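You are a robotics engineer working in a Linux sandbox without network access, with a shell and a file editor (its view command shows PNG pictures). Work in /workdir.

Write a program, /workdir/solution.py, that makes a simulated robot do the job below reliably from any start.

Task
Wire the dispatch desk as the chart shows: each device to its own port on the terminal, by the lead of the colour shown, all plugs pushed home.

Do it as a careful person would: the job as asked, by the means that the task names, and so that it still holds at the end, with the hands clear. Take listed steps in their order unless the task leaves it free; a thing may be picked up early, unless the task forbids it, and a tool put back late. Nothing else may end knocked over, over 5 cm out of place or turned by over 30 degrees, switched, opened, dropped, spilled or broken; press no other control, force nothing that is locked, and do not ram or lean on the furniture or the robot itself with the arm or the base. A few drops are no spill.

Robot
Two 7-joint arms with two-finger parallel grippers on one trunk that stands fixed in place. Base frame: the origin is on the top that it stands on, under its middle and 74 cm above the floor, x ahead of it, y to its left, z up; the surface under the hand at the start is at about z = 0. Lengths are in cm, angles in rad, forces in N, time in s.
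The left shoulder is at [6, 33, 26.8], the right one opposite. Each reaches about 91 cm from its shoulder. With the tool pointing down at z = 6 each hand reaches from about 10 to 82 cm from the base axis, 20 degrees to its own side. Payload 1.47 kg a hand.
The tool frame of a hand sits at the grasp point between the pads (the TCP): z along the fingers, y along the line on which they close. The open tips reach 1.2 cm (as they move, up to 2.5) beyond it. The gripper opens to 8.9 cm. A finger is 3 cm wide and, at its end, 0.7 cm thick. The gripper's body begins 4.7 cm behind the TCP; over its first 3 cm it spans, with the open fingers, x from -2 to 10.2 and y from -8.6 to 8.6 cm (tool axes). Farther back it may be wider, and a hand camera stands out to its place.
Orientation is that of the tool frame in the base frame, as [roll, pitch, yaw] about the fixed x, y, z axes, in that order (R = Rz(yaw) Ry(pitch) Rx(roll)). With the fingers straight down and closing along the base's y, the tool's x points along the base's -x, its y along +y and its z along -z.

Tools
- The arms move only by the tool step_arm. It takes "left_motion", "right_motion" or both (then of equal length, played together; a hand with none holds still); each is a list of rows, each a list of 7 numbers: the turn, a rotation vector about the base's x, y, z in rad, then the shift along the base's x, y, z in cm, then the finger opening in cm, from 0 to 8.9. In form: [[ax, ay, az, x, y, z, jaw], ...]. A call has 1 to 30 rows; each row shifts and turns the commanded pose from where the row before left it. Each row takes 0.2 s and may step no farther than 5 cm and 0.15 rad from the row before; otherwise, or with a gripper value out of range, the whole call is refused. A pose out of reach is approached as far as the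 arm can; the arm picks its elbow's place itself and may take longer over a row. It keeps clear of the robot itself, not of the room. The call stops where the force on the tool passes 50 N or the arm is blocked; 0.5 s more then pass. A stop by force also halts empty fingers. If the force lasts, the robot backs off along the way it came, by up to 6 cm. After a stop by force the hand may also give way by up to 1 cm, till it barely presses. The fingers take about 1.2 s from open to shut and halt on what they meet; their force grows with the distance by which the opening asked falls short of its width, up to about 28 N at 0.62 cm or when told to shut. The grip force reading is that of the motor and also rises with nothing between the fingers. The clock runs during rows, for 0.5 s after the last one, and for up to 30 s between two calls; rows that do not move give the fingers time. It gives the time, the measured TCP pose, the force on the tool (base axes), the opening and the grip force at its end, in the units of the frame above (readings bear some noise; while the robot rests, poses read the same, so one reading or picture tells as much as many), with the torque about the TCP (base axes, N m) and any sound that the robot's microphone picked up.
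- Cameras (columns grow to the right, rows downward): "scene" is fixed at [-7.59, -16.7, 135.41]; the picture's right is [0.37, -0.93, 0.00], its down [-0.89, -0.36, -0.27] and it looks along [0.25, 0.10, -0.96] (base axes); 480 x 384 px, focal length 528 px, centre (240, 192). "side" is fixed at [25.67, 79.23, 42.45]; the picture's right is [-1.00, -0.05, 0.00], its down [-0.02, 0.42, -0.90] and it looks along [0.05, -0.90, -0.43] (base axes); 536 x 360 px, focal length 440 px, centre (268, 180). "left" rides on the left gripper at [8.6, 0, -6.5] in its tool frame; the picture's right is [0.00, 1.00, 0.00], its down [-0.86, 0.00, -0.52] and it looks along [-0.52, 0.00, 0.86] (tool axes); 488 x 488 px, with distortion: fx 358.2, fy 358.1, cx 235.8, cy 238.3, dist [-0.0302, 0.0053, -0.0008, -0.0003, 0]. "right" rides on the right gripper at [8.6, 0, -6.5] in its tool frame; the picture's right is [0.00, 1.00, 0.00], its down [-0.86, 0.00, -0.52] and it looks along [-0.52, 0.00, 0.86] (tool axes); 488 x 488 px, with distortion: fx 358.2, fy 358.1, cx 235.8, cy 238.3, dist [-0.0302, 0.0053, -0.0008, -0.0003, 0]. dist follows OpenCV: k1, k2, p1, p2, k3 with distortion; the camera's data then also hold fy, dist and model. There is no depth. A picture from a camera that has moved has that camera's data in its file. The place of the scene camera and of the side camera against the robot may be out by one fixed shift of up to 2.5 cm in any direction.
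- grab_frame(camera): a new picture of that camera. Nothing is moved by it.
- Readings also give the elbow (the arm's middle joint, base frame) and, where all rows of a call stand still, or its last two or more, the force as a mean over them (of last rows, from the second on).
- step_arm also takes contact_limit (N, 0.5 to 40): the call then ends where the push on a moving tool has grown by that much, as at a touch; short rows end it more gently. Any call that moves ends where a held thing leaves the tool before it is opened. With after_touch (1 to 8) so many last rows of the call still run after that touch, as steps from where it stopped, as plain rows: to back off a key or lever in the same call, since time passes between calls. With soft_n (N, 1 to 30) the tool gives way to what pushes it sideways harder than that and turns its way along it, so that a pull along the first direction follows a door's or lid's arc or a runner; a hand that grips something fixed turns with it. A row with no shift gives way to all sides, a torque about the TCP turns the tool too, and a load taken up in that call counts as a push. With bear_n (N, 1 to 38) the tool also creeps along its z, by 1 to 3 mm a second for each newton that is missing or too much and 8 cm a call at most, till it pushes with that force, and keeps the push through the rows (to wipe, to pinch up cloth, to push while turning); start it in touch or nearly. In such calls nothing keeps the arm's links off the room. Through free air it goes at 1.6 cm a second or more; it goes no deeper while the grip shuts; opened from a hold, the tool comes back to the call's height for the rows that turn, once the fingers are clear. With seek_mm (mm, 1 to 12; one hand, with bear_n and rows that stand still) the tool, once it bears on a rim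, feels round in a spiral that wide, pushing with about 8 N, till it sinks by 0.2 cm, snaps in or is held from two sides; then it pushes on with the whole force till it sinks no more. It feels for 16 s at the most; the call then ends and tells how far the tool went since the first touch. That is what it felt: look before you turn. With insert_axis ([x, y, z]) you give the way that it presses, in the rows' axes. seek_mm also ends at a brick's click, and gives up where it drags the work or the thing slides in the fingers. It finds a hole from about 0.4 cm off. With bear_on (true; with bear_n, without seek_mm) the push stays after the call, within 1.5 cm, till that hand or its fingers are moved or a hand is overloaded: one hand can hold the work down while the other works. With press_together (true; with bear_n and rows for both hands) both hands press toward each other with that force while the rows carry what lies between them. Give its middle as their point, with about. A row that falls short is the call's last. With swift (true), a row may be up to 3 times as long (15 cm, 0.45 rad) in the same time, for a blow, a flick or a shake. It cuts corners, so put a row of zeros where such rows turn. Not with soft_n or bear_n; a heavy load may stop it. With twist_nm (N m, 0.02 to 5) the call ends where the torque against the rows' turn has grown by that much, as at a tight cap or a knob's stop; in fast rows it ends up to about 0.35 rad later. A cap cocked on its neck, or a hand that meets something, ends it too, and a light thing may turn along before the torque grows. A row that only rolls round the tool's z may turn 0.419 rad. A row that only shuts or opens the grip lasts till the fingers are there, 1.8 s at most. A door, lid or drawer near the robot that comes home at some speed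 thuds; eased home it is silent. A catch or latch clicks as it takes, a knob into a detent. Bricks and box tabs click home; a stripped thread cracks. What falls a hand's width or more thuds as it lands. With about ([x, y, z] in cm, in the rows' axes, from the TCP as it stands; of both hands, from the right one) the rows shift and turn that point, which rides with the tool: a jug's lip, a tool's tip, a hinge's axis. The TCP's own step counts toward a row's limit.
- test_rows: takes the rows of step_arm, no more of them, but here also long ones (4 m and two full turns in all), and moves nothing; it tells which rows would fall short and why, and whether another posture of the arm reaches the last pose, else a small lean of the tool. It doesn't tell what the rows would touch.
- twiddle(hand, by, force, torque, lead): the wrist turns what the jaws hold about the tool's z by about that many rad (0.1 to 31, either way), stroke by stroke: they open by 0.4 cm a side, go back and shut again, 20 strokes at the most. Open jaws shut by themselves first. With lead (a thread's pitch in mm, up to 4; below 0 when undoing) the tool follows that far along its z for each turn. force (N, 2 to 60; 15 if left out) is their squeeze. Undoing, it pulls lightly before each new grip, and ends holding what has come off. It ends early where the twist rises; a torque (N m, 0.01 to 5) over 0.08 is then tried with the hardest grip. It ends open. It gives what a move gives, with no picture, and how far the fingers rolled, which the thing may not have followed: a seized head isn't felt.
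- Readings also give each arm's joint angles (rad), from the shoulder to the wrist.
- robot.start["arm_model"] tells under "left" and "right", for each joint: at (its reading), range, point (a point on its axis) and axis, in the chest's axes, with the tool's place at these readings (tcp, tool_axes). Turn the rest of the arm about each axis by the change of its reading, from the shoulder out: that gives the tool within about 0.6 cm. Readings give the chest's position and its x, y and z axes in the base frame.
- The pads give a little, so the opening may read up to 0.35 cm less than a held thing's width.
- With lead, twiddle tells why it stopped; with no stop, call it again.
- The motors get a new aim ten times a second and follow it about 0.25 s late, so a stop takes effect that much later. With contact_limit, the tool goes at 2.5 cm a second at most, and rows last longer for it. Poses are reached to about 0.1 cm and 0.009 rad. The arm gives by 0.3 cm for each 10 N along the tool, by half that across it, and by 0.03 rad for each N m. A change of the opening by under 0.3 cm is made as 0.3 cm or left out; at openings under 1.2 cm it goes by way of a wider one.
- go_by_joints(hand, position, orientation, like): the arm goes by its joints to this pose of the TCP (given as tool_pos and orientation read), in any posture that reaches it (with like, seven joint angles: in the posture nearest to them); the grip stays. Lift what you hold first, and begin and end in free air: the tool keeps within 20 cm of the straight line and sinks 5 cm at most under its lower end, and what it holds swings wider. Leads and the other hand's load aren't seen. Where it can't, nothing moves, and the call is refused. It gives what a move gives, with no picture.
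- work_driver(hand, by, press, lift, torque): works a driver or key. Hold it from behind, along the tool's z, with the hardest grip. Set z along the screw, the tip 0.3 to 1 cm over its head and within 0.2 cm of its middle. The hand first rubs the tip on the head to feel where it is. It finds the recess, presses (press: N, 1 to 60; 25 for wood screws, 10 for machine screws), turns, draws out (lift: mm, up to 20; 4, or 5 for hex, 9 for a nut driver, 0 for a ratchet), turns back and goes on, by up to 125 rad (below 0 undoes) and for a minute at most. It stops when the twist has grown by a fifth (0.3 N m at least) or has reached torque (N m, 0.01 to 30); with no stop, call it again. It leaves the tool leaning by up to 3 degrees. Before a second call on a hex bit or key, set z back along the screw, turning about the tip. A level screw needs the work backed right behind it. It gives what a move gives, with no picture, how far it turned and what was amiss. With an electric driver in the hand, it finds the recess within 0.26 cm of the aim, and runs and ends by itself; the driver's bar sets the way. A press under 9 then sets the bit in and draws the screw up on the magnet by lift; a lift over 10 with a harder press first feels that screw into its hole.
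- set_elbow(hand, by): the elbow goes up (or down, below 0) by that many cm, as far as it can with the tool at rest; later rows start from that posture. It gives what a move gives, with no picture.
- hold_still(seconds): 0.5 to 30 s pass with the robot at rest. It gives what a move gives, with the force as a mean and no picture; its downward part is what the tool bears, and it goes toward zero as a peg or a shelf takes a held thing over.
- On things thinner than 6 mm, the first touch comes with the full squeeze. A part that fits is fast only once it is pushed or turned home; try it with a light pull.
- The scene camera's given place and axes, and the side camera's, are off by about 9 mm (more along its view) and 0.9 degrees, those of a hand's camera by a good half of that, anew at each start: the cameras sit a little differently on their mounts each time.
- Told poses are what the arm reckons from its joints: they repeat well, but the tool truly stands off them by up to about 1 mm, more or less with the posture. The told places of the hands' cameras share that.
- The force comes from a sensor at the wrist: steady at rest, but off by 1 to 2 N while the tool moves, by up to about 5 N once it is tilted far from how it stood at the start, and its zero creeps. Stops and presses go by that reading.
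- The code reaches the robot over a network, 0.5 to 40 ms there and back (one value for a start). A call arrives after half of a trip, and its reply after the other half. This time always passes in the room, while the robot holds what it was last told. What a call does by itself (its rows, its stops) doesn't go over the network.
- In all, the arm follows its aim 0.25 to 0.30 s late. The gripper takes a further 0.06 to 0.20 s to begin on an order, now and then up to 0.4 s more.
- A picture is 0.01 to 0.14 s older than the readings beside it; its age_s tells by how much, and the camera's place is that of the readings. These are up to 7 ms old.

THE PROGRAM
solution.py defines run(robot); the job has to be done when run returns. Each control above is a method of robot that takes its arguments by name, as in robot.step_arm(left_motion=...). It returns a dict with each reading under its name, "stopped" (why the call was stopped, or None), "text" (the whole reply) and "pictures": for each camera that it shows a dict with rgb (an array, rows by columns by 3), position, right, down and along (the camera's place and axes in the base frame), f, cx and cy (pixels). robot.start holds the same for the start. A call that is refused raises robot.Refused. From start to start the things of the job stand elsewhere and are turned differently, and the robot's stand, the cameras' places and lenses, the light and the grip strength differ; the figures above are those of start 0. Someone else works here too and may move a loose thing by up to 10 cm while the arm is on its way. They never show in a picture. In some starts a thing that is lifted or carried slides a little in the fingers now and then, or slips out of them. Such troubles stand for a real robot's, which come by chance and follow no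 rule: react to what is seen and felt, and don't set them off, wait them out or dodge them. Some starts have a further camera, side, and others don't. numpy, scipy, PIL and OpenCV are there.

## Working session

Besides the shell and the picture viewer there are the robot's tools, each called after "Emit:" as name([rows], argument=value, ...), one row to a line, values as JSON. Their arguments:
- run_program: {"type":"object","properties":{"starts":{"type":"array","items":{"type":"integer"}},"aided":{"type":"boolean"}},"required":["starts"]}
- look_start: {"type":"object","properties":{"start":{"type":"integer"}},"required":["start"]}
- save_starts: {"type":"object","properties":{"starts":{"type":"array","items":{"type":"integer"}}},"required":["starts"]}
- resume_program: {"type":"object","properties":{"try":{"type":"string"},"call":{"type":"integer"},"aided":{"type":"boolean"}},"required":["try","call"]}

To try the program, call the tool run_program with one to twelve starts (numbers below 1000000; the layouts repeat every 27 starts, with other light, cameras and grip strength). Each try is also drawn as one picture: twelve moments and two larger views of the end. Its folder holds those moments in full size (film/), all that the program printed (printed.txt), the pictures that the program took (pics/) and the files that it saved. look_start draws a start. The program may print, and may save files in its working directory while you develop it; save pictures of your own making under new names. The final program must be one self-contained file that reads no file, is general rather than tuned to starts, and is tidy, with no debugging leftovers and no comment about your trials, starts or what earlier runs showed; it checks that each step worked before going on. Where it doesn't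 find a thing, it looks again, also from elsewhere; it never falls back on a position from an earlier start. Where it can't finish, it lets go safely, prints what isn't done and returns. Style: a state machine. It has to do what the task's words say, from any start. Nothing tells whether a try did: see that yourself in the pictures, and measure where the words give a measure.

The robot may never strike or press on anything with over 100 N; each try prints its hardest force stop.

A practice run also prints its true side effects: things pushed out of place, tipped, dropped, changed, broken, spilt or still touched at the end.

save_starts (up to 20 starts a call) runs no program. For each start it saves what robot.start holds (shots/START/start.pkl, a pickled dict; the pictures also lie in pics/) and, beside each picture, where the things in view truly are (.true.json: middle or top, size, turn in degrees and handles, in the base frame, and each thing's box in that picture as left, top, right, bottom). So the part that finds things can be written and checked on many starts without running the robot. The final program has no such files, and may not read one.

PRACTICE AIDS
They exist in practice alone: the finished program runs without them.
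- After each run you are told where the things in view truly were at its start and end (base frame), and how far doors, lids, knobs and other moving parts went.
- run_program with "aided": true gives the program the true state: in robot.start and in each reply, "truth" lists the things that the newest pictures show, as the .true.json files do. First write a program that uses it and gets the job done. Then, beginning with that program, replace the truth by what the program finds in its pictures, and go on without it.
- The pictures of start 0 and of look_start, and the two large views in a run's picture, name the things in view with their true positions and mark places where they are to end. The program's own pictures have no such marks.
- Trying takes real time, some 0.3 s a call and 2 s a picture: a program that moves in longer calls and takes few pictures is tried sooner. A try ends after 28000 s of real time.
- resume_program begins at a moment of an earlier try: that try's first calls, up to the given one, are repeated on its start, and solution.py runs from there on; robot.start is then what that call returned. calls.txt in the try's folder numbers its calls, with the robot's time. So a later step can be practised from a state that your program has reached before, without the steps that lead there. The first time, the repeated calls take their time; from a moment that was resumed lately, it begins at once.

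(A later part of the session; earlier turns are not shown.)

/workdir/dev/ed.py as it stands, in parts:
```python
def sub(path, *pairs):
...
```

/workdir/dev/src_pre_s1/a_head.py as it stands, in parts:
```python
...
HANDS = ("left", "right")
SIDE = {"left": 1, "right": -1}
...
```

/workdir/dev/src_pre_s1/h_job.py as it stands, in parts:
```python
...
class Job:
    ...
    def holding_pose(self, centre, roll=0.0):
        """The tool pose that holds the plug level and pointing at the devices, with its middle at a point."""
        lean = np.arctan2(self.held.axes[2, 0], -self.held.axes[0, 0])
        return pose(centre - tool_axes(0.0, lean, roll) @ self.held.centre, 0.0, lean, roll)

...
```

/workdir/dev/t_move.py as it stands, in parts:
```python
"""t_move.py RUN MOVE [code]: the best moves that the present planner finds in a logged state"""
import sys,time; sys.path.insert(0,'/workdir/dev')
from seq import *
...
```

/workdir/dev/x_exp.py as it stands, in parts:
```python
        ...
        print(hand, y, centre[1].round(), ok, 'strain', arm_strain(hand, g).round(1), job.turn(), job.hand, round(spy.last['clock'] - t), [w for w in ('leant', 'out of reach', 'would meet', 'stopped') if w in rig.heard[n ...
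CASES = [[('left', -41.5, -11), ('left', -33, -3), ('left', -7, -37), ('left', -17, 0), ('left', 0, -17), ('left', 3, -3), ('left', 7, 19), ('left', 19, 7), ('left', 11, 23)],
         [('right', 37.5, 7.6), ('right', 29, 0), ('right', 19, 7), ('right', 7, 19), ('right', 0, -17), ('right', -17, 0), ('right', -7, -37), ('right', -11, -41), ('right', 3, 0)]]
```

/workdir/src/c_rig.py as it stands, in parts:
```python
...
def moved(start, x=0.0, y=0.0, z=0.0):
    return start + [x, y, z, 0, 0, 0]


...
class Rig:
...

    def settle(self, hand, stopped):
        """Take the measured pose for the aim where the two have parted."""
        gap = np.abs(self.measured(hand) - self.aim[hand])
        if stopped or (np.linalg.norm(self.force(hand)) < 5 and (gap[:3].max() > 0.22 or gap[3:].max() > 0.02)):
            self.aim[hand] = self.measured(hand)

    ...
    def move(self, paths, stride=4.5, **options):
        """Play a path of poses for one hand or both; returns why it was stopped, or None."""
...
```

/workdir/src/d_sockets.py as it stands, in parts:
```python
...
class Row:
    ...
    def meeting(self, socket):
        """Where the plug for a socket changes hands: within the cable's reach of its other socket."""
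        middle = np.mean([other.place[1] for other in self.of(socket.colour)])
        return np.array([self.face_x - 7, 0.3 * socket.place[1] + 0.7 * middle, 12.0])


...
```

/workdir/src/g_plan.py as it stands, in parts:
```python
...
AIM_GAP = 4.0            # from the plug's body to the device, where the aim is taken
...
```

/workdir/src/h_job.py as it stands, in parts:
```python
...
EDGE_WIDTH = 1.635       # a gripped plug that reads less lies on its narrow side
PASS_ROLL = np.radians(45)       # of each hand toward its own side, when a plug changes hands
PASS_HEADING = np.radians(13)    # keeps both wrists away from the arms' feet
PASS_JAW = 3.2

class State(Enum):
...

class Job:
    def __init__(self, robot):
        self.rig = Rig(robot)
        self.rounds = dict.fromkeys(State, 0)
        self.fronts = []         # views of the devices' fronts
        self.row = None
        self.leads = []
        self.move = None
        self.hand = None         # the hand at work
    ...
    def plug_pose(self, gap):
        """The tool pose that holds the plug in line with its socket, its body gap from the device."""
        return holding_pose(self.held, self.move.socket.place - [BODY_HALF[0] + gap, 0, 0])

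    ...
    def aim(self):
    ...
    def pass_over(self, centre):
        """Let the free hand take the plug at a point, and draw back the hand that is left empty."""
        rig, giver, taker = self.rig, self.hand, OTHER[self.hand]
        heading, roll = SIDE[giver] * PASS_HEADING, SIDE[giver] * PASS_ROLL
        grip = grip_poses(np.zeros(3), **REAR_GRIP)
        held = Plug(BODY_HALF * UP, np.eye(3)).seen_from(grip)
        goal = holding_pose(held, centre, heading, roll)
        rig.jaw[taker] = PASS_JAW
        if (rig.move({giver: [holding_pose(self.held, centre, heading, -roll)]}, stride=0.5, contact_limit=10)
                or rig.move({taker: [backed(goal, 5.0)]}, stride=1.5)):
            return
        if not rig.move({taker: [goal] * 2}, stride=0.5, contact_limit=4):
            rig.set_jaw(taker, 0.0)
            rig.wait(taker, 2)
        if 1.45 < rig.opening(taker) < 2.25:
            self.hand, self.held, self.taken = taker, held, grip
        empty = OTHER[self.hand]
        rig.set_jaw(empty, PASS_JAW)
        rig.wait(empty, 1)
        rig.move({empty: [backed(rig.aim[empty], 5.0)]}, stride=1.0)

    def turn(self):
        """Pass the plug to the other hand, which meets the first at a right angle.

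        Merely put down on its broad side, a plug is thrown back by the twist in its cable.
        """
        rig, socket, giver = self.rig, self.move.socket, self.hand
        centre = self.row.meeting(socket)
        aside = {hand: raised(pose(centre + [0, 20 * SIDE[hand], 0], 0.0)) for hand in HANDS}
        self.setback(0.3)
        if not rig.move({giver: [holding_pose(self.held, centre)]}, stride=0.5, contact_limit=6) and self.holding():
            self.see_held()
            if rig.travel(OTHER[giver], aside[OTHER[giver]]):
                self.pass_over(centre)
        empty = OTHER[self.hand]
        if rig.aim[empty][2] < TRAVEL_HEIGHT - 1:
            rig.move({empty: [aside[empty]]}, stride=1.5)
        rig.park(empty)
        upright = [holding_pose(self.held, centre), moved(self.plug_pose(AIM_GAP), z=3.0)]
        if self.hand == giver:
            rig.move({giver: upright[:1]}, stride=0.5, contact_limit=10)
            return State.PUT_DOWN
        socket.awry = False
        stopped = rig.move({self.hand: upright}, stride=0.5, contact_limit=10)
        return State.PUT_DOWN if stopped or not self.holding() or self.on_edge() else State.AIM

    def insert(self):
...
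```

```bash
cd /workdir; for c in "left 19" "left 7" "left -33" "left 0" "left -17"; do grep -A20 "CASE $c" runs/037_start0/log.txt | grep -E "CASE|\] (go_by_joints)?r " | sed -e "s/{'hand.*//" | cut -c1-150 | head -9; done
```

```text
CASE left 19 [32.  14.8 12. ]
   #116 [269.4] go_by_jointsr [32.0, -5.28, 25.01] h-0.2 l0.1 r-0.1 F[-0.1, 0.8, 0.3] w0.0 q[0.8, -0.3, 0.0, 2.3, 0.0, 1.2, -2.3] 
   #118 [274.8] r [30.37, 9.5, 16.77] h12.9 l11.8 r45.0 F[-0.4, 0.8, 0.7] w3.21 q[2.4, -0.5, -1.4, 2.6, 0.7, -0.1, -3.1]   (6s)
   #119 [277.6] r [30.58, 13.11, 13.28] h12.9 l11.8 r45.1 F[-0.4, 0.3, 0.5] w3.21 q[2.8, -0.6, -1.8, 2.6, 0.4, -0.3, -2.8] {'contact_limit': 4}  (5s)
   #120 [279.8] r [30.56, 13.19, 13.26] h12.8 l11.8 r45.1 F[-0.2, 0.1, 0.6] w0.0 q[2.8, -0.6, -1.8, 2.6, 0.4, -0.3, -2.8]   (4s)
   #121 [280.8] r [30.55, 13.2, 13.26] h12.9 l11.8 r45.1 F[-0.2, 0.2, 0.5] w0.0 q[2.8, -0.6, -1.8, 2.6, 0.4, -0.3, -2.8]   (2s)
   #127 [292.6] r [30.21, 14.57, 13.74] h1.9 l11.9 r6.0 F[-0.4, 0.6, 0.1] w0.0 q[3.1, -1.0, -1.6, 2.0, -1.3, 1.3, -1.2] {'contact_limit': 10}  (6s)
   #128 [294.6] r [30.29, 14.6, 24.95] h1.9 l11.9 r6.0 F[-0.1, 0.8, 0.2] w0.0 q[3.0, -0.9, -1.4, 1.9, -1.1, 1.4, -1.4]   (3s)
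   #129 [299.1] go_by_jointsr [22.06, -52.0, 37.93] h-70.1 l-0.0 r-0.0 F[-0.3, 0.5, 0.1] w0.0 q[-0.3, -0.8, -0.3, 2.2, -0.2, 1.7, -2.5] 
CASE left 7 [32.  11.2 12. ]
   #99 [231.5] go_by_jointsr [31.96, -8.79, 24.95] h-0.0 l0.3 r-0.3 F[-0.3, 0.5, 0.7] w0.0 q[0.8, -0.4, 0.0, 2.4, -0.0, 1.2, -2.4] 
   #101 [236.8] r [30.32, 5.93, 16.68] h13.3 l12.2 r45.2 F[-0.4, 0.3, 0.6] w3.21 q[2.2, -0.6, -1.2, 2.7, 0.6, -0.1, -3.1]   (5s)
   #102 [239.6] r [30.54, 9.53, 13.2] h13.3 l12.1 r45.1 F[-0.7, 0.7, 0.8] w3.21 q[2.6, -0.6, -1.7, 2.7, 0.2, -0.2, -2.8] {'contact_limit': 4}  (4s)
   #103 [240.9] r [30.54, 9.53, 13.2] h13.3 l12.1 r45.1 F[-0.7, 0.7, 0.8] w0.0 q[2.6, -0.6, -1.7, 2.7, 0.2, -0.2, -2.8]   (2s)
   #104 [241.9] r [30.55, 9.53, 13.2] h13.3 l12.1 r45.1 F[-0.7, 0.6, 0.8] w0.0 q[2.6, -0.6, -1.7, 2.7, 0.2, -0.2, -2.8]   (2s)
   #110 [255.5] r [31.66, 7.06, 8.19] h-0.1 l12.1 r-0.1 F[-0.2, 0.2, 0.4] w0.0 q[3.0, -0.7, -1.8, 2.2, -1.1, 1.0, -1.3] {'contact_limit': 10}  (8s)
   #111 [256.8] r [31.69, 7.06, 24.98] h0.1 l12.1 r0.0 F[-0.3, 0.8, -0.1] w0.0 q[2.7, -0.6, -1.3, 2.0, -0.8, 1.3, -1.6]   (2s)
   #112 [260.9] go_by_jointsr [21.99, -51.97, 38.0] h-70.0 l-0.1 r0.0 F[0.0, 0.4, 0.0] w0.0 q[-0.3, -0.8, -0.3, 2.2, -0.2, 1.7, -2.5] 
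CASE left -33 [ 32.  -22.5  12. ]
   #12 [33.5] go_by_jointsr [32.03, -42.45, 24.95] h-0.0 l-0.3 r0.1 F[0.3, 0.1, 0.2] w8.88 q[0.4, -0.8, -0.6, 2.6, -0.4, 1.4, -3.1] 
   #14 [38.6] r [30.28, -27.74, 16.7] h12.9 l11.9 r45.1 F[-0.4, -0.5, 0.0] w3.21 q[0.7, -1.4, -1.3, 2.9, -0.5, 1.1, -3.1]   (6s)
   #15 [41.4] r [30.49, -24.16, 13.25] h12.9 l11.9 r45.0 F[-0.2, -0.2, 0.1] w3.21 q[0.8, -1.5, -1.5, 2.9, -0.8, 1.0, -2.8] {'contact_limit': 4}  (6s)
   #16 [42.8] r [30.5, -24.16, 13.25] h12.9 l11.9 r45.0 F[-0.2, -0.3, 0.2] w0.0 q[0.8, -1.5, -1.5, 2.9, -0.8, 1.0, -2.8]   (2s)
   #17 [43.7] r [30.5, -24.16, 13.25] h12.9 l11.9 r45.0 F[-0.1, -0.4, 0.2] w0.0 q[0.8, -1.5, -1.5, 2.9, -0.8, 1.0, -2.8]   (2s)
   #23 [59.5] r [31.53, -32.16, 8.73] h-0.1 l11.9 r0.1 F[-0.2, 0.1, 0.2] w0.0 q[0.8, -1.1, -1.1, 3.0, -1.2, 1.0, -2.3] {'contact_limit': 10}  (10s)
   #24 [60.4] r [31.67, -33.05, 8.26] h-0.0 l11.9 r0.2 F[-0.4, -0.2, -0.1] w0.0 q[0.8, -1.1, -1.1, 3.0, -1.2, 1.0, -2.4] {'contact_limit': 10}  (2s)
   #25 [61.8] r [31.53, -33.01, 24.94] h-0.1 l12.0 r0.1 F[0.1, 0.0, -0.1] w0.0 q[0.9, -1.3, -0.6, 2.7, -0.7, 1.5, -2.5]   (2s)
CASE left 0 [32.   -5.95 12.  ]
   #65 [153.2] go_by_jointsr [32.05, -25.9, 24.96] h-0.1 l-0.1 r-0.2 F[-0.2, 0.1, 0.1] w0.0 q[0.8, -0.8, -0.4, 2.6, -0.3, 1.3, -2.6] 
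   #67 [159.5] r [30.34, -11.23, 16.74] h12.8 l12.0 r44.9 F[-0.4, 0.1, 0.5] w3.21 q[1.2, -1.0, -1.1, 3.0, -0.3, 0.4, -2.8]   (5s)
   #68 [162.3] r [30.55, -7.57, 13.22] h12.7 l12.0 r44.8 F[-0.6, -0.2, 0.7] w3.21 q[1.6, -0.8, -1.4, 3.0, -0.5, 0.1, -2.6] {'contact_limit': 4}  (5s)
   #69 [163.7] r [30.55, -7.58, 13.22] h12.7 l12.0 r44.8 F[-0.6, -0.1, 0.8] w0.0 q[1.6, -0.8, -1.4, 3.0, -0.5, 0.1, -2.6]   (3s)
   #70 [164.6] r [30.55, -7.58, 13.22] h12.7 l12.0 r44.8 F[-0.6, -0.1, 0.8] w0.0 q[1.6, -0.8, -1.4, 3.0, -0.5, 0.1, -2.6]   (2s)
   #76 [180.8] r [31.73, 0.08, 8.15] h0.0 l11.9 r0.1 F[-0.4, 0.3, 0.1] w0.0 q[1.4, 0.0, -0.5, 2.5, -0.3, 0.5, -1.9] {'contact_limit': 10}  (10s)
   #77 [182.2] r [31.7, 0.02, 24.91] h0.1 l11.9 r0.2 F[-0.6, 0.8, -0.1] w0.0 q[1.4, -0.3, -0.4, 2.3, -0.3, 1.0, -2.0]   (3s)
   #78 [184.8] go_by_jointsr [21.95, -52.02, 38.04] h-69.8 l-0.1 r-0.0 F[-0.3, 0.6, -0.2] w0.0 q[-0.3, -0.8, -0.3, 2.2, -0.2, 1.7, -2.5] 
CASE left -17 [ 32.   -11.05  12.  ]
   #48 [114.1] go_by_jointsr [32.0, -30.99, 24.96] h0.0 l-0.1 r-0.1 F[0.1, -0.3, -0.1] w0.0 q[0.7, -0.9, -0.5, 2.6, -0.4, 1.4, -2.7] 
   #50 [120.2] r [30.28, -16.28, 16.71] h12.9 l11.9 r45.3 F[-0.8, -0.3, 0.2] w3.21 q[1.0, -1.2, -1.3, 3.0, -0.5, 0.7, -2.8]   (5s)
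   #51 [123.0] r [30.5, -12.69, 13.22] h12.8 l11.8 r45.2 F[-0.1, -0.6, 0.4] w3.21 q[1.3, -1.1, -1.4, 3.0, -0.7, 0.4, -2.7] {'contact_limit': 4}  (5s)
   #52 [124.3] r [30.5, -12.69, 13.22] h12.8 l11.8 r45.2 F[0.0, -0.5, 0.3] w0.0 q[1.3, -1.1, -1.4, 3.0, -0.7, 0.4, -2.7]   (2s)
   #53 [125.3] r [30.5, -12.69, 13.22] h12.8 l11.8 r45.2 F[-0.1, -0.6, 0.3] w0.0 q[1.3, -1.1, -1.4, 3.0, -0.7, 0.4, -2.7]   (1s)
   #59 [141.6] r [31.71, -16.95, 8.18] h-0.1 l11.9 r-0.1 F[-0.3, 0.3, 0.3] w0.0 q[1.2, -0.5, -0.7, 2.9, -0.8, 0.6, -1.9] {'contact_limit': 10}  (11s)
   #60 [143.0] r [31.69, -17.0, 24.86] h-0.0 l12.0 r0.0 F[-0.3, 0.1, 0.0] w0.0 q[1.2, -0.9, -0.5, 2.6, -0.5, 1.2, -2.1]   (2s)
   #61 [145.4] go_by_jointsr [21.95, -52.0, 37.97] h-70.0 l-0.2 r0.0 F[-0.3, 0.5, 0.3] w0.0 q[-0.3, -0.8, -0.3, 2.2, -0.2, 1.7, -2.5] 
```

```bash
cd /workdir; cat > /tmp/p.py <<'EOF'
import sys; sys.path.insert(0,'/workdir/dev')
from ed import sub
sub('src/d_sockets.py',('0.3 * socket.place[1] + 0.7 * middle, 12.0','np.clip(0.3 * socket.place[1] + 0.7 * middle, -25, 25), 12.0'))
sub('src/c_rig.py',('''    def settle(self, hand, stopped):''','''    def right(self, hand, goal):
        """Bring a rolled hand upright in stages, raising the elbow that has swung out. Returns why it was stopped."""
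        for stage in np.linspace(self.aim[hand], goal, 3)[1:]:
            if stopped := self.move({hand: [stage]}, stride=0.5, contact_limit=10):
                return stopped
            self.reading = self.robot.set_elbow(hand=hand, by=15.0)
        return None

    def settle(self, hand, stopped):'''))
sub('src/h_job.py',
 (('        upright = [holding_pose','        return State.PUT_DOWN if stopped'),
'''        stopped = rig.right(self.hand, holding_pose(self.held, centre))
        if self.hand == giver:
            return State.PUT_DOWN
        socket.awry = False
        stopped = stopped or rig.move({self.hand: [moved(self.plug_pose(AIM_GAP), z=3.0)]}, stride=0.5, contact_limit=6)
'''))
s=open('/workdir/dev/x_exp.py').read()
s=s[:s.index('CASES = [[')]+'''CASES = [[('left', -41.5, -11), ('left', 7, 19), ('left', 19, 7), ('left', 11, 23), ('left', 7, 37), ('left', -7, -37)],
         [('right', 37.5, 7.6), ('right', -17, 0), ('right', -7, -37), ('right', -11, -41), ('right', -21, -4), ('right', 0, -17)]]
'''
open('/workdir/dev/x_exp.py','w').write(s)
EOF
python3 /tmp/p.py; python3 dev/build.py dev/x_log.py dev/x_exp.py
```

```text
(no output)
```

Emit:
run_program(starts=[0,1])

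```text
start 0: the program ran to its end; ended at 237 s after 118 calls; force stops 0; side effects: none; picture: runs/038_start0/film.png
truly, at the start (base frame, cm): blue lead middle [33.5, -5.5, 0.5]; blue plug middle [35.4, 17.7, 0.8], turned -6.0 degrees; blue plug middle [30.3, -28.5, 0.8], turned 171.0 degrees; green lead middle [17.1, -25.1, 0.3]; green plug middle [14.7, -7.3, 0.8], turned 8.0 degrees; green plug middle [19.5, -42.9, 0.8], turned -172.0 degrees; red lead middle [34.5, 8.3, 0.3]; red plug middle [32.4, 26.0, 0.8], turned 6.0 degrees; red plug middle [36.4, -9.5, 0.8], turned -175.0 degrees; white lead middle [32.3, -16.5, 0.3]; white plug middle [31.5, 2.5, 0.8], turned -6.0 degrees; white plug middle [32.6, -35.4, 0.8], turned 170.0 degrees; yellow lead middle [21.5, 15.0, 0.3]; yellow plug middle [22.7, 34.6, 0.8], turned -4.0 degrees; yellow plug middle [20.2, -4.6, 0.8], turned 176.0 degrees; wiring chart middle [64.2, -3.5, 13.3], turned -92.0 degrees
truly, at the end (base frame, cm): blue lead middle [33.5, -5.5, 0.5]; blue plug middle [35.4, 17.7, 0.8], turned -6.0 degrees; blue plug middle [30.3, -28.5, 0.8], turned 171.0 degrees; green lead middle [17.1, -25.1, 0.3]; green plug middle [14.7, -7.3, 0.8], turned 8.0 degrees; green plug middle [19.5, -42.9, 0.8], turned -172.0 degrees; red lead middle [34.5, 8.3, 0.3]; red plug middle [32.4, 26.0, 0.8], turned 6.0 degrees; red plug middle [36.4, -9.5, 0.8], turned -175.0 degrees; white lead middle [32.3, -16.5, 0.3]; white plug middle [31.5, 2.5, 0.8], turned -6.0 degrees; white plug middle [32.6, -35.4, 0.8], turned 170.0 degrees; yellow lead middle [21.5, 15.0, 0.3]; yellow plug middle [22.7, 34.6, 0.8], turned -4.0 degrees; yellow plug middle [20.2, -4.6, 0.8], turned 176.0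 degrees; wiring chart middle [64.2, -3.5, 13.3], turned -92.0 degrees
left -41.5 -25.0 True strain 0.0 State.AIM right 37 []
left 7 11.0 True strain 0.0 State.AIM right 31 []
left 19 15.0 True strain 0.0 State.PUT_DOWN right 27 ['out of reach']
left 11 15.0 True strain 0.0 State.PUT_DOWN right 28 ['out of reach']
left 7 18.0 True strain 0.0 State.PUT_DOWN right 25 ['out of reach']
left -7 -18.0 True strain 0.0 State.AIM right 36 []

start 1: the program ran to its end; ended at 233 s after 117 calls; force stops 0; side effects: none; picture: runs/038_start1/film.png
truly, at the start (base frame, cm): blue lead middle [27.3, 2.3, 0.3]; blue plug middle [27.5, 25.6, 0.8], turned 0.0 degrees; blue plug middle [25.9, -20.9, 0.8], turned 172.0 degrees; green lead middle [30.3, -36.0, 0.3]; green plug middle [35.3, -18.9, 0.8], turned -6.0 degrees; green plug middle [24.6, -53.1, 0.8], turned 166.0 degrees; red lead middle [34.1, 15.4, 0.3]; red plug middle [33.6, 33.3, 0.8], turned 1.0 degrees; red plug middle [34.5, -2.6, 0.8], turned -179.0 degrees; white lead middle [31.9, -30.8, 0.4]; white plug middle [31.0, -11.5, 0.8], turned 1.0 degrees; white plug middle [31.3, -49.9, 0.8], turned 168.0 degrees; yellow lead middle [24.7, 25.8, 0.3]; yellow plug middle [30.4, 44.6, 0.8], turned -17.0 degrees; yellow plug middle [19.1, 7.0, 0.8], turned 163.0 degrees; wiring chart middle [64.0, -1.1, 13.3], turned -91.0 degrees
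truly, at the end (base frame, cm): blue lead middle [27.3, 2.3, 0.3]; blue plug middle [27.5, 25.6, 0.8], turned 0.0 degrees; blue plug middle [25.9, -20.9, 0.8], turned 172.0 degrees; green lead middle [30.3, -36.0, 0.3]; green plug middle [35.3, -18.9, 0.8], turned -6.0 degrees; green plug middle [24.6, -53.1, 0.8], turned 166.0 degrees; red lead middle [34.1, 15.4, 0.3]; red plug middle [33.6, 33.3, 0.8], turned 1.0 degrees; red plug middle [34.5, -2.6, 0.8], turned -179.0 degrees; white lead middle [31.9, -30.8, 0.4]; white plug middle [31.0, -11.5, 0.8], turned 1.0 degrees; white plug middle [31.3, -49.9, 0.8], turned 168.0 degrees; yellow lead middle [24.7, 25.8, 0.3]; yellow plug middle [30.4, 44.6, 0.8], turned -17.0 degrees; yellow plug middle [19.1, 7.0, 0.8], turned 163.0 degrees; wiring chart middle [64.0, -1.1, 13.3], turned -91.0 degrees
right 37.5 25.0 True strain 0.0 State.AIM left 35 []
right -17 -11.0 True strain 0.0 State.PUT_DOWN left 29 ['out of reach']
right -7 -18.0 True strain 0.0 State.PUT_DOWN left 25 ['out of reach']
right -11 -22.0 True strain 0.0 State.PUT_DOWN left 29 ['out of reach']
right -21 -15.0 True strain 0.0 State.PUT_DOWN left 28 ['out of reach']
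right 0 -6.0 True strain 0.0 State.AIM left 33 []
```

```bash
cd /workdir; for c in "left 19" "left 7 .32.  17" ; do grep -A26 "CASE $c" runs/038_start0/log.txt | grep -E "CASE|\] (go_by_joints|set_elbow)?r |^     " | sed -e "s/{'hand.*//" | cut -c1-250 | head -16; done
```

```text
CASE left 19 [32.  14.8 12. ]
   #48 [94.9] go_by_jointsr [31.96, -5.19, 24.98] h-0.1 l0.1 r-0.3 F[0.3, 0.0, 0.2] w0.0 q[0.8, -0.3, 0.0, 2.3, -0.0, 1.2, -2.3] 
   #50 [100.2] r [30.29, 9.57, 16.64] h13.1 l12.0 r44.7 F[-0.4, -0.1, 0.0] w3.21 q[2.5, -0.5, -1.4, 2.6, 0.7, -0.1, -3.1]   (5s)
   #51 [102.9] r [30.58, 13.14, 13.24] h13.1 l12.1 r44.8 F[-0.1, -0.6, 0.3] w3.21 q[2.8, -0.6, -1.8, 2.6, 0.3, -0.3, -2.8] {'contact_limit': 4}  (5s)
   #52 [104.3] r [30.58, 13.13, 13.24] h13.2 l12.1 r44.8 F[0.0, -0.4, 0.3] w0.0 q[2.8, -0.6, -1.8, 2.6, 0.3, -0.3, -2.8]   (3s)
   #53 [105.3] r [30.57, 13.13, 13.24] h13.2 l12.1 r44.8 F[-0.1, -0.4, 0.2] w0.0 q[2.8, -0.6, -1.8, 2.6, 0.3, -0.3, -2.8]   (2s)
   #59 [115.4] r [30.33, 14.02, 13.52] h6.3 l11.9 r22.7 F[-0.6, -0.1, 0.4] w0.0 q[3.1, -0.3, -2.0, 2.3, -0.7, 0.3, -1.6] {'contact_limit': 10}  (3s)
   #60 [116.2] set_elbowr [30.32, 14.0, 13.48] h6.3 l11.8 r22.7 F[-0.4, -0.3, 0.3] w0.0 q[3.1, -0.3, -2.0, 2.3, -0.7, 0.3, -1.6] 
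        ['right hand out of reach, approached as far as the arm can: row 1']
   #61 [117.7] r [30.29, 14.61, 13.76] h1.8 l12.0 r6.0 F[-0.3, -0.5, 0.1] w0.0 q[3.1, -1.0, -1.6, 2.0, -1.3, 1.3, -1.2] {'contact_limit': 10}  (3s)
        ['right hand out of reach, approached as far as the arm can: row 4 (row 4: joint 1 at its end (1 is at the shoulder); short by 0.2 cm and 0.105 rad)']
   #62 [119.1] r [30.21, 14.61, 25.01] h1.8 l12.0 r6.0 F[-0.3, -0.1, 0.0] w0.0 q[3.0, -0.9, -1.4, 1.9, -1.1, 1.4, -1.4]   (3s)
   #63 [123.5] go_by_jointsr [22.03, -52.03, 37.98] h-70.1 l-0.1 r-0.1 F[-0.3, 0.2, -0.2] w0.0 q[-0.3, -0.8, -0.3, 2.2, -0.2, 1.7, -2.5] 
CASE left 11 [32.  15.2 12. ]
   #67 [132.8] go_by_jointsr [31.94, -4.75, 24.96] h-0.2 l0.1 r-0.4 F[-0.3, -0.2, -0.2] w0.0 q[0.8, -0.3, 0.0, 2.3, -0.0, 1.2, -2.3] 
   #69 [138.3] r [30.34, 9.97, 16.74] h13.0 l12.0 r45.1 F[-0.9, -0.3, 0.1] w3.21 q[2.5, -0.5, -1.4, 2.6, 0.6, -0.1, -3.0]   (6s)
CASE left 7 [32.  17.5 12. ]
   #86 [172.0] go_by_jointsr [31.97, -2.41, 24.97] h-0.0 l0.0 r-0.4 F[-0.1, 0.7, 0.5] w0.0 q[1.0, -0.2, -0.1, 2.2, -0.0, 1.2, -2.2] 
   #88 [178.2] r [30.27, 12.27, 16.7] h13.0 l12.0 r45.1 F[-0.4, -0.1, 0.7] w3.21 q[2.6, -0.5, -1.7, 2.6, -0.2, -0.2, -2.3]   (7s)
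   #89 [180.9] r [30.56, 15.89, 13.17] h12.9 l12.0 r45.1 F[-0.4, 0.2, 0.5] w3.21 q[3.0, -0.5, -2.0, 2.5, -0.1, -0.3, -2.4] {'contact_limit': 4}  (5s)
   #90 [182.3] r [30.56, 15.89, 13.17] h12.9 l12.0 r45.1 F[-0.3, 0.2, 0.4] w0.0 q[3.0, -0.5, -2.0, 2.5, -0.1, -0.3, -2.4]   (2s)
   #91 [183.3] r [30.57, 15.89, 13.17] h12.9 l12.0 r45.1 F[-0.4, 0.2, 0.5] w0.0 q[3.0, -0.5, -2.0, 2.5, -0.1, -0.3, -2.4]   (2s)
   #97 [192.7] r [30.52, 15.82, 13.4] h11.8 l11.5 r41.5 F[-0.3, 0.6, 0.3] w0.0 q[3.1, -0.4, -2.0, 2.5, -0.1, -0.2, -2.3] {'contact_limit': 10}  (2s)
        ['right hand out of reach, approached as far as the arm can: row 2 (row 2: joint 1 at its end (1 is at the shoulder); short by 0.3 cm and 0.105 rad)']
   #98 [193.9] r [30.54, 15.78, 25.09] h11.8 l11.7 r41.5 F[-0.1, 0.3, 0.2] w0.0 q[2.4, -0.4, -1.3, 2.4, -0.1, 0.2, -2.2]   (2s)
   #99 [197.6] go_by_jointsr [22.0, -51.97, 38.01] h-70.1 l0.2 r0.1 F[0.1, 0.5, 0.1] w0.0 q[-0.3, -0.8, -0.3, 2.2, -0.2, 1.7, -2.5] 
CASE left -7 [ 32.  -17.5  12. ]
   #103 [205.4] go_by_jointsr [31.98, -37.43, 24.96] h0.1 l-0.1 r-0.1 F[-0.3, 0.6, 0.5] w0.0 q[0.5, -0.9, -0.5, 2.6, -0.4, 1.4, -2.9] 
   #105 [210.7] r [30.35, -22.75, 16.72] h13.1 l12.0 r45.3 F[-0.1, 0.1, 0.8] w3.21 q[0.9, -1.5, -1.3, 2.9, -0.7, 1.0, -2.8]   (5s)
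   #106 [213.4] r [30.48, -19.14, 13.26] h13.0 l12.0 r45.1 F[-0.7, 0.1, 0.5] w3.21 q[1.0, -1.3, -1.5, 3.0, -0.8, 0.8, -2.8] {'contact_limit': 4}  (5s)
   #107 [214.8] r [30.47, -19.14, 13.25] h13.0 l12.0 r45.1 F[-0.7, 0.1, 0.5] w0.0 q[1.0, -1.3, -1.5, 3.0, -0.8, 0.8, -2.8]   (2s)
   #108 [215.8] r [30.47, -19.14, 13.25] h13.0 l12.0 r45.1 F[-0.6, 0.0, 0.5] w0.0 q[1.0, -1.3, -1.5, 3.0, -0.8, 0.8, -2.8]   (2s)
```

```bash
cd /workdir; cat > /tmp/p.py <<'EOF'
import sys; sys.path.insert(0,'/workdir/dev')
from ed import sub
sub('src/c_rig.py',(('    def right(self','    def settle'),''))
sub('src/h_job.py',
 ('stopped = rig.right(self.hand, holding_pose(self.held, centre))','stopped = rig.move({self.hand: [holding_pose(self.held, centre)]}, stride=0.5, contact_limit=10)'),
 ('''PASS_ROLL = np.radians(45)       # of each hand toward its own side, when a plug changes hands
PASS_HEADING = np.radians(13)    # keeps both wrists away from the arms' feet
''','''PASS_HEADING = np.radians(13)    # of a plug that changes hands; keeps both wrists away from the arms' feet
'''),
 ('''        heading, roll = SIDE[giver] * PASS_HEADING, SIDE[giver] * PASS_ROLL
''','''        heading, rolls = SIDE[giver] * PASS_HEADING, pass_rolls(centre[1])
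'''),
 ('holding_pose(held, centre, heading, roll)','holding_pose(held, centre, heading, rolls[taker])'),
 ('holding_pose(self.held, centre, heading, -roll)','holding_pose(self.held, centre, heading, rolls[giver])'),
 ('''class Job:''','''def pass_rolls(y):
    """The rolls of two hands that meet at a right angle; the one that reaches across stays more upright."""
    return {hand: -np.radians(45 * SIDE[hand] + np.clip(1.3 * y, -22, 22)) for hand in HANDS}


class Job:'''))
s=open('/workdir/dev/x_exp.py').read()
s=s[:s.index('CASES = [[')]+'''CASES = [[('left', -41.5, -11), ('left', 7, 19), ('left', 19, 7), ('left', 7, 37), ('left', -7, -37), ('left', 3, 10), ('left', 0, -17), ('left', -17, 0)],
         [('right', 37.5, 7.6), ('right', -17, 0), ('right', -7, -37), ('right', -11, -41), ('right', -21, -4), ('right', 0, -17), ('right', 19, 7), ('right', 3, 0)]]
'''
open('/workdir/dev/x_exp.py','w').write(s)
EOF
python3 /tmp/p.py; python3 dev/build.py dev/x_log.py dev/x_exp.py
```

```text
(no output)
```

Emit:
run_program(starts=[0,1])

```text
start 0: the program ran to its end; ended at 315 s after 144 calls; force stops 0; side effects: none; picture: runs/039_start0/film.png
truly, at the start (base frame, cm): blue lead middle [33.5, -5.5, 0.5]; blue plug middle [35.4, 17.7, 0.8], turned -6.0 degrees; blue plug middle [30.3, -28.5, 0.8], turned 171.0 degrees; green lead middle [17.1, -25.1, 0.3]; green plug middle [14.7, -7.3, 0.8], turned 8.0 degrees; green plug middle [19.5, -42.9, 0.8], turned -172.0 degrees; red lead middle [34.5, 8.3, 0.3]; red plug middle [32.4, 26.0, 0.8], turned 6.0 degrees; red plug middle [36.4, -9.5, 0.8], turned -175.0 degrees; white lead middle [32.3, -16.5, 0.3]; white plug middle [31.5, 2.5, 0.8], turned -6.0 degrees; white plug middle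 [32.6, -35.4, 0.8], turned 170.0 degrees; yellow lead middle [21.5, 15.0, 0.3]; yellow plug middle [22.7, 34.6, 0.8], turned -4.0 degrees; yellow plug middle [20.2, -4.6, 0.8], turned 176.0 degrees; wiring chart middle [64.2, -3.5, 13.3], turned -92.0 degrees
truly, at the end (base frame, cm): blue lead middle [33.5, -5.5, 0.5]; blue plug middle [35.4, 17.7, 0.8], turned -6.0 degrees; blue plug middle [30.3, -28.5, 0.8], turned 171.0 degrees; green lead middle [17.1, -25.1, 0.3]; green plug middle [14.7, -7.3, 0.8], turned 8.0 degrees; green plug middle [19.5, -42.9, 0.8], turned -172.0 degrees; red lead middle [34.5, 8.3, 0.3]; red plug middle [32.4, 26.0, 0.8], turned 6.0 degrees; red plug middle [36.4, -9.5, 0.8], turned -175.0 degrees; white lead middle [32.3, -16.5, 0.3]; white plug middle [31.5, 2.5, 0.8], turned -6.0 degrees; white plug middle [32.6, -35.4, 0.8], turned 170.0 degrees; yellow lead middle [21.5, 15.0, 0.3]; yellow plug middle [22.7, 34.6, 0.8], turned -4.0 degrees; yellow plug middle [20.2, -4.6, 0.8], turned 176.0 degrees; wiring chart middle [64.2, -3.5, 13.3], turned -92.0 degrees
left -41.5 -25.0 True strain 0.0 State.AIM right 34 []
left 7 11.0 True strain 0.0 State.AIM right 29 []
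left 19 15.0 True strain 0.0 State.AIM right 30 []
left 7 18.0 True strain 0.0 State.AIM right 32 []
left -7 -18.0 True strain 0.0 State.AIM right 31 []
left 3 5.0 True strain 0.0 State.AIM right 29 []
left 0 -6.0 True strain 0.0 State.AIM right 33 []
left -17 -11.0 True strain 0.0 State.AIM right 29 []

start 1: the program ran to its end; ended at 311 s after 143 calls; force stops 0; side effects: none; picture: runs/039_start1/film.png
truly, at the start (base frame, cm): blue lead middle [27.3, 2.3, 0.3]; blue plug middle [27.5, 25.6, 0.8], turned 0.0 degrees; blue plug middle [25.9, -20.9, 0.8], turned 172.0 degrees; green lead middle [30.3, -36.0, 0.3]; green plug middle [35.3, -18.9, 0.8], turned -6.0 degrees; green plug middle [24.6, -53.1, 0.8], turned 166.0 degrees; red lead middle [34.1, 15.4, 0.3]; red plug middle [33.6, 33.3, 0.8], turned 1.0 degrees; red plug middle [34.5, -2.6, 0.8], turned -179.0 degrees; white lead middle [31.9, -30.8, 0.4]; white plug middle [31.0, -11.5, 0.8], turned 1.0 degrees; white plug middle [31.3, -49.9, 0.8], turned 168.0 degrees; yellow lead middle [24.7, 25.8, 0.3]; yellow plug middle [30.4, 44.6, 0.8], turned -17.0 degrees; yellow plug middle [19.1, 7.0, 0.8], turned 163.0 degrees; wiring chart middle [64.0, -1.1, 13.3], turned -91.0 degrees
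truly, at the end (base frame, cm): blue lead middle [27.3, 2.3, 0.3]; blue plug middle [27.5, 25.6, 0.8], turned 0.0 degrees; blue plug middle [25.9, -20.9, 0.8], turned 172.0 degrees; green lead middle [30.3, -36.0, 0.3]; green plug middle [35.3, -18.9, 0.8], turned -6.0 degrees; green plug middle [24.6, -53.1, 0.8], turned 166.0 degrees; red lead middle [34.1, 15.4, 0.3]; red plug middle [33.6, 33.3, 0.8], turned 1.0 degrees; red plug middle [34.5, -2.6, 0.8], turned -179.0 degrees; white lead middle [31.9, -30.8, 0.4]; white plug middle [31.0, -11.5, 0.8], turned 1.0 degrees; white plug middle [31.3, -49.9, 0.8], turned 168.0 degrees; yellow lead middle [24.7, 25.8, 0.3]; yellow plug middle [30.4, 44.6, 0.8], turned -17.0 degrees; yellow plug middle [19.1, 7.0, 0.8], turned 163.0 degrees; wiring chart middle [64.0, -1.1, 13.3], turned -91.0 degrees
right 37.5 25.0 True strain 0.0 State.AIM left 32 []
right -17 -11.0 True strain 0.0 State.PUT_DOWN left 27 ['out of reach']
right -7 -18.0 True strain 0.0 State.AIM left 33 []
right -11 -22.0 True strain 0.0 State.AIM left 33 []
right -21 -15.0 True strain 0.0 State.AIM left 31 []
right 0 -6.0 True strain 0.0 State.AIM left 30 []
right 19 15.0 True strain 0.0 State.AIM left 30 []
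right 3 2.0 True strain 0.0 State.AIM left 29 []
```

```bash
cd /workdir; grep -A18 "CASE right -17" runs/039_start1/log.txt | sed -e "s/{'hand.*//" | cut -c1-250; grep -E "CASE|r[-]?(2|3|4|5|6)[0-9]\.[0-9] .*contact_limit': 4" runs/039_start[01]/log.txt | cut -d: -f2 | cut -c1-150; grep -E "r-?[56][0-9]\.[0-9]" runs/039_start[01]/log.txt | cut -d: -f2 | cut -c1-150 | head -30
```

```text
CASE right -17 [ 32.   -11.05  12.  ]
   #22 [46.6] r [34.14, -11.04, 13.66] h0.1 l0.1 r-0.0 F[0.1, -0.2, -0.1] w0.0 q[0.7, -0.2, -0.1, 2.6, -0.0, 0.8, -2.5] {'contact_limit': 6}  (4s)
   #23 [48.6] go_by_jointsl [31.95, 8.93, 24.96] h0.0 l-0.2 r-0.0 F[0.5, 0.0, 0.0] w0.0 q[0.7, -0.4, 0.0, 2.4, 0.0, 1.2, -2.4] 
   #24 [51.2] r [33.76, -12.91, 12.9] h-13.4 l-0.2 r59.4 F[-0.1, -1.1, 2.6] w0.0 q[1.4, -1.0, -1.5, 3.1, -0.1, 0.0, -3.0] {'contact_limit': 10}  (5s)
   #25 [54.2] l [30.01, -7.06, 17.79] h-12.9 l11.9 r-30.5 F[0.0, 0.3, 0.2] w3.21 q[1.2, -0.2, -0.1, 2.6, 0.7, 0.3, -2.9]   (5s)
   #26 [56.9] l [30.45, -9.69, 13.57] h-12.9 l11.9 r-30.5 F[0.2, 0.3, 0.7] w3.21 q[2.8, -0.1, -1.7, 2.5, 0.8, 0.1, -3.0] {'contact_limit': 4}  (5s)
   #27 [58.3] l [30.45, -9.7, 13.57] h-12.9 l11.9 r-30.5 F[0.3, 0.2, 0.2] w0.0 q[2.8, -0.1, -1.7, 2.5, 0.8, 0.1, -3.0]   (2s)
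   #28 [59.2] l [30.45, -9.69, 13.57] h-12.9 l11.9 r-30.5 F[0.5, 0.4, 0.5] w0.0 q[2.8, -0.1, -1.7, 2.5, 0.8, 0.1, -3.0]   (2s)
   #29 [60.6] r [33.76, -12.89, 12.89] h-13.1 l0.0 r59.4 F[-0.1, -1.0, 2.6] w3.21 q[1.4, -1.0, -1.5, 3.1, -0.1, 0.0, -3.0]   (2s)
   #30 [61.3] r [33.76, -12.89, 12.89] h-13.1 l0.0 r59.4 F[-0.2, -0.9, 2.7] w3.21 q[1.4, -1.0, -1.5, 3.1, -0.1, 0.0, -3.0]   (1s)
   #31 [62.9] r [32.82, -17.19, 15.41] h-13.2 l-0.0 r59.3 F[-0.1, -1.0, 2.6] w3.21 q[1.0, -1.2, -1.4, 3.1, -0.3, 0.4, -2.9]   (3s)
   #32 [65.8] r [32.0, -31.08, 25.04] h-0.1 l0.1 r0.1 F[0.0, 0.0, 0.0] w3.21 q[0.9, -1.0, -0.6, 2.6, -0.5, 1.4, -2.6]   (5s)
   #33 [67.9] go_by_jointsr [21.99, -51.99, 38.03] h-70.0 l-0.0 r0.1 F[-0.4, -0.3, 0.1] w3.21 q[-0.3, -0.8, -0.3, 2.2, -0.2, 1.7, -2.5] 
   #34 [70.5] l [30.14, -11.03, 13.77] h-0.0 l11.8 r0.1 F[0.2, 0.2, -0.3] w0.0 q[3.1, -0.6, -1.8, 2.1, -0.9, 1.1, -1.4] {'contact_limit': 10}  (5s)
   #35 [71.8] l [30.52, -12.05, 12.92] h-0.0 l11.8 r-0.0 F[-0.2, 0.3, 0.0] w0.0 q[3.1, -1.0, -1.6, 2.0, -1.2, 1.4, -1.2] {'contact_limit': 6}  (3s)
        ['left hand out of reach, approached as far as the arm can: row 4 (row 4: joint 1 at its end (1 is at the shoulder); short by 0.5 cm and 0.0 rad)']
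   #36 [73.8] l [30.63, -12.04, 24.97] h0.1 l12.1 r-0.1 F[0.3, 0.6, 0.2] w0.0 q[3.0, -0.9, -1.4, 1.9, -1.1, 1.6, -1.4]   (3s)
   #37 [78.2] go_by_jointsl [21.97, 52.01, 37.96] h69.8 l-0.1 r-0.2 F[-0.1, 0.2, 0.2] w0.0 q[-0.3, -0.8, -0.3, 2.2, -0.2, 1.7, -2.5] 
   #38 [80.1] go_by_jointsr [34.1, -17.45, 24.95] h0.1 l-0.2 r-0.2 F[-0.3, 0.0, 0.4] w3.21 q[0.8, -0.5, -0.2, 2.5, -0.1, 1.2, -2.5] 
CASE left -41.5 [ 32. -25.  12.]
   #8 [17.8] r [30.57, -27.1, 12.73] h12.8 l11.8 r66.9 F[-0.4, -0.8, 0.2] w3.21 q[0.8, -1.7, -1.8, 2.8, -0.7, 1.2, -3.0] {'contact_limit'
CASE left 7 [32.  11.2 12. ]
   #27 [61.8] r [30.42, 9.91, 13.6] h12.9 l11.9 r30.4 F[-0.2, 0.0, 0.3] w3.21 q[2.8, -0.1, -1.7, 2.5, 0.8, 0.1, -3.0] {'contact_limit'
CASE left 19 [32.  14.8 12. ]
   #45 [102.0] r [30.28, 13.61, 13.74] h13.0 l12.1 r25.9 F[-0.4, -0.6, 0.0] w3.21 q[1.0, 0.1, 0.1, 2.4, 0.5, 0.2, -2.7] {'contact_limit'
CASE left 7 [32.  17.5 12. ]
   #63 [141.0] r [30.39, 16.37, 13.74] h13.1 l12.0 r23.0 F[-0.3, 0.0, 0.4] w3.21 q[1.1, 0.2, 0.0, 2.3, 0.3, 0.2, -2.5] {'contact_limit'
CASE left -7 [ 32.  -17.5  12. ]
   #81 [180.2] r [30.55, -19.65, 12.7] h12.9 l11.8 r67.0 F[-1.1, 0.1, 1.0] w3.21 q[0.9, -1.6, -1.9, 2.9, -0.8, 1.0, -2.9] {'contact_limit'
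CASE left 3 [32.    5.45 12.  ]
   #99 [221.0] r [30.34, 4.03, 13.38] h12.9 l11.8 r37.7 F[-0.4, 0.4, 0.3] w3.21 q[2.2, -0.4, -1.3, 2.8, 0.4, -0.1, -2.9] {'contact_limit'
CASE left 0 [32.   -5.95 12.  ]
   #117 [258.9] r [30.62, -7.78, 13.1] h12.7 l11.7 r52.5 F[-0.7, 0.1, 0.2] w3.21 q[1.6, -1.0, -1.6, 3.0, -0.7, 0.1, -2.6] {'contact_limit'
CASE left -17 [ 32.   -11.05  12.  ]
   #135 [298.0] r [30.52, -13.03, 12.9] h13.3 l12.4 r59.2 F[-0.2, 0.2, 0.2] w3.21 q[1.2, -1.4, -1.8, 3.0, -1.0, 0.6, -2.7] {'contact_limit'
CASE right 37.5 [32. 25. 12.]
   #8 [17.4] l [30.56, 27.12, 12.7] h-13.1 l12.1 r-67.0 F[0.1, 0.3, 0.2] w3.21 q[0.8, -1.7, -1.8, 2.8, -0.7, 1.2, -3.0] {'contact_limit'
CASE right -17 [ 32.   -11.05  12.  ]
   #26 [56.9] l [30.45, -9.69, 13.57] h-12.9 l11.9 r-30.5 F[0.2, 0.3, 0.7] w3.21 q[2.8, -0.1, -1.7, 2.5, 0.8, 0.1, -3.0] {'contact_limit'
CASE right -7 [ 32.  -17.5  12. ]
   #44 [96.4] l [30.38, -16.35, 13.79] h-13.2 l12.1 r-23.1 F[0.1, 0.4, 0.1] w3.21 q[1.1, 0.2, 0.0, 2.3, 0.3, 0.2, -2.5] {'contact_limit'
CASE right -11 [ 32.  -21.5  12. ]
   #62 [136.6] l [30.4, -20.4, 13.76] h-13.0 l12.0 r-22.8 F[0.6, 0.4, 0.1] w3.21 q[1.1, 0.3, 0.0, 2.1, 0.2, 0.3, -2.4] {'contact_limit'
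CASE right -21 [ 32.   -15.05  12.  ]
   #80 [177.7] l [30.25, -13.9, 13.71] h-13.1 l11.9 r-25.2 F[0.0, 0.4, 0.3] w3.21 q[1.0, 0.1, 0.1, 2.4, 0.5, 0.2, -2.7] {'contact_limit'
CASE right 0 [32.   -5.95 12.  ]
   #98 [215.9] l [30.39, -4.42, 13.43] h-12.8 l11.8 r-37.3 F[0.3, 0.0, 0.5] w3.21 q[2.2, -0.4, -1.3, 2.7, 0.5, -0.1, -3.0] {'contact_limit'
CASE right 19 [32.  14.8 12. ]
   #116 [254.1] l [30.53, 16.88, 12.89] h-12.7 l11.8 r-64.2 F[-0.2, 0.2, 0.7] w3.21 q[1.0, -1.6, -1.9, 2.9, -0.9, 0.8, -2.9] {'contact_limit'
CASE right 3 [32.    1.95 12.  ]
   #134 [294.0] l [30.53, 3.76, 13.31] h-13.0 l12.0 r-47.4 F[0.4, 0.3, 1.0] w3.21 q[1.8, -0.8, -1.4, 3.0, -0.2, -0.1, -2.8] {'contact_limit'
   #7 [15.0] r [30.58, -31.7, 14.6] h13.3 l12.2 r67.1 F[-0.5, -0.3, 0.6] w3.21 q[0.7, -1.7, -1.7, 2.7, -0.6, 1.4, -3.1]   (6s)
   #8 [17.8] r [30.57, -27.1, 12.73] h12.8 l11.8 r66.9 F[-0.4, -0.8, 0.2] w3.21 q[0.8, -1.7, -1.8, 2.8, -0.7, 1.2, -3.0] {'contact_limit'
   #9 [19.1] r [30.57, -27.1, 12.73] h12.8 l11.8 r66.9 F[-0.2, -0.9, 0.3] w0.0 q[0.8, -1.7, -1.8, 2.8, -0.7, 1.2, -3.0]   (3s)
   #10 [20.1] r [30.57, -27.1, 12.73] h12.8 l11.8 r66.9 F[-0.3, -0.7, 0.4] w0.0 q[0.8, -1.7, -1.8, 2.8, -0.7, 1.2, -3.0]   (2s)
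   #25 [56.0] l [33.73, 12.98, 12.88] h12.7 l0.2 r-59.6 F[-0.4, 0.2, -0.8] w0.0 q[1.4, -1.0, -1.6, 3.1, -0.1, 0.0, -3.0] {'contact_limit'
   #30 [65.5] l [33.78, 13.09, 12.89] h12.6 l0.5 r-59.5 F[-0.3, 0.3, -1.0] w3.21 q[1.3, -1.0, -1.6, 3.1, -0.1, 0.1, -3.0]   (3s)
   #31 [66.3] l [33.78, 13.09, 12.89] h12.6 l0.5 r-59.5 F[-0.5, 0.1, -0.8] w3.21 q[1.3, -1.0, -1.6, 3.1, -0.1, 0.1, -3.0]   (1s)
   #32 [67.8] l [32.76, 17.24, 15.39] h12.6 l0.5 r-59.5 F[-0.6, 0.2, -0.7] w3.21 q[1.0, -1.2, -1.5, 3.1, -0.3, 0.4, -2.9]   (3s)
   #43 [96.1] l [33.71, 16.73, 12.69] h13.2 l0.0 r-64.3 F[-0.2, 0.4, -0.9] w0.0 q[1.1, -1.2, -1.7, 3.1, -0.3, 0.3, -3.1] {'contact_limit'
   #48 [105.7] l [33.72, 16.75, 12.68] h13.4 l-0.3 r-64.2 F[-0.2, 0.5, -1.0] w3.21 q[1.1, -1.2, -1.7, 3.1, -0.3, 0.3, -3.1]   (2s)
   #49 [106.5] l [33.72, 16.75, 12.68] h13.4 l-0.3 r-64.2 F[0.0, 0.4, -0.9] w3.21 q[1.1, -1.2, -1.7, 3.1, -0.3, 0.3, -3.1]   (1s)
   #50 [108.3] l [32.73, 21.16, 14.89] h13.3 l-0.0 r-64.2 F[-0.3, 0.4, -0.8] w3.21 q[0.8, -1.3, -1.7, 3.0, -0.5, 0.6, -2.9]   (3s)
   #61 [135.0] l [33.72, 19.46, 12.67] h12.9 l-0.0 r-67.2 F[-0.3, 0.6, -0.6] w0.0 q[1.0, -1.3, -1.8, 3.0, -0.5, 0.5, -3.1] {'contact_limit'
   #66 [144.7] l [33.72, 19.44, 12.66] h12.9 l0.0 r-67.1 F[-0.4, 0.6, -0.8] w3.21 q[1.0, -1.3, -1.8, 3.0, -0.5, 0.5, -3.1]   (2s)
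   #67 [145.5] l [33.72, 19.44, 12.66] h12.9 l0.0 r-67.1 F[-0.4, 0.5, -0.9] w3.21 q[1.0, -1.3, -1.8, 3.0, -0.5, 0.5, -3.1]   (1s)
   #68 [147.2] l [32.65, 23.96, 14.69] h12.9 l-0.0 r-67.0 F[-0.3, 0.7, -0.8] w3.21 q[0.7, -1.5, -1.8, 3.0, -0.6, 0.8, -2.9]   (3s)
   #80 [177.4] r [30.59, -24.16, 14.57] h13.3 l12.2 r67.1 F[-0.6, 0.1, 0.1] w3.21 q[0.8, -1.6, -1.8, 2.8, -0.6, 1.1, -3.0]   (5s)
   #81 [180.2] r [30.55, -19.65, 12.7] h12.9 l11.8 r67.0 F[-1.1, 0.1, 1.0] w3.21 q[0.9, -1.6, -1.9, 2.9, -0.8, 1.0, -2.9] {'contact_limit'
   #82 [181.3] r [30.55, -19.65, 12.69] h12.9 l11.8 r67.0 F[-1.1, 0.1, 1.0] w0.0 q[0.9, -1.6, -1.9, 2.9, -0.8, 1.0, -2.9]   (2s)
   #83 [182.3] r [30.55, -19.65, 12.69] h12.9 l11.8 r67.0 F[-1.2, 0.1, 1.0] w0.0 q[0.9, -1.6, -1.9, 2.9, -0.8, 1.0, -2.9]   (2s)
   #97 [215.3] l [33.75, 7.23, 13.05] h12.6 l0.3 r-52.0 F[0.2, 0.7, -0.3] w0.0 q[1.7, -0.9, -1.3, 3.0, 0.4, -0.2, -3.1] {'contact_limit'
   #102 [224.8] l [33.79, 7.32, 13.06] h12.9 l0.4 r-52.0 F[0.1, 0.7, -0.8] w3.21 q[1.7, -0.9, -1.3, 3.0, 0.4, -0.2, -3.1]   (3s)
   #103 [225.5] l [33.78, 7.32, 13.06] h12.8 l0.4 r-52.0 F[0.0, 0.6, -0.6] w3.21 q[1.7, -0.9, -1.3, 3.0, 0.4, -0.2, -3.1]   (2s)
   #104 [228.1] l [32.94, 11.11, 16.18] h12.9 l0.4 r-52.0 F[0.2, 0.7, -0.6] w3.21 q[1.3, -0.9, -1.1, 3.1, 0.2, 0.1, -2.9]   (6s)
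   #116 [256.2] r [30.44, -11.76, 16.12] h12.5 l11.6 r52.6 F[-0.6, 0.5, 0.6] w3.21 q[1.2, -1.1, -1.4, 3.0, -0.4, 0.4, -2.9]   (7s)
   #117 [258.9] r [30.62, -7.78, 13.1] h12.7 l11.7 r52.5 F[-0.7, 0.1, 0.2] w3.21 q[1.6, -1.0, -1.6, 3.0, -0.7, 0.1, -2.6] {'contact_limit'
   #118 [260.3] r [30.53, -7.84, 13.11] h12.7 l11.7 r52.5 F[-0.3, 0.1, 0.5] w0.0 q[1.6, -1.0, -1.6, 3.0, -0.7, 0.1, -2.6]   (3s)
   #119 [261.3] r [30.53, -7.84, 13.11] h12.7 l11.7 r52.5 F[-0.2, 0.2, 0.5] w0.0 q[1.6, -1.0, -1.6, 3.0, -0.7, 0.1, -2.6]   (2s)
   #134 [295.2] r [30.42, -17.3, 15.35] h13.4 l12.4 r59.4 F[-0.7, 0.0, 0.4] w3.21 q[1.0, -1.5, -1.7, 3.0, -0.7, 0.8, -2.8]   (5s)
   #135 [298.0] r [30.52, -13.03, 12.9] h13.3 l12.4 r59.2 F[-0.2, 0.2, 0.2] w3.21 q[1.2, -1.4, -1.8, 3.0, -1.0, 0.6, -2.7] {'contact_limit'
```

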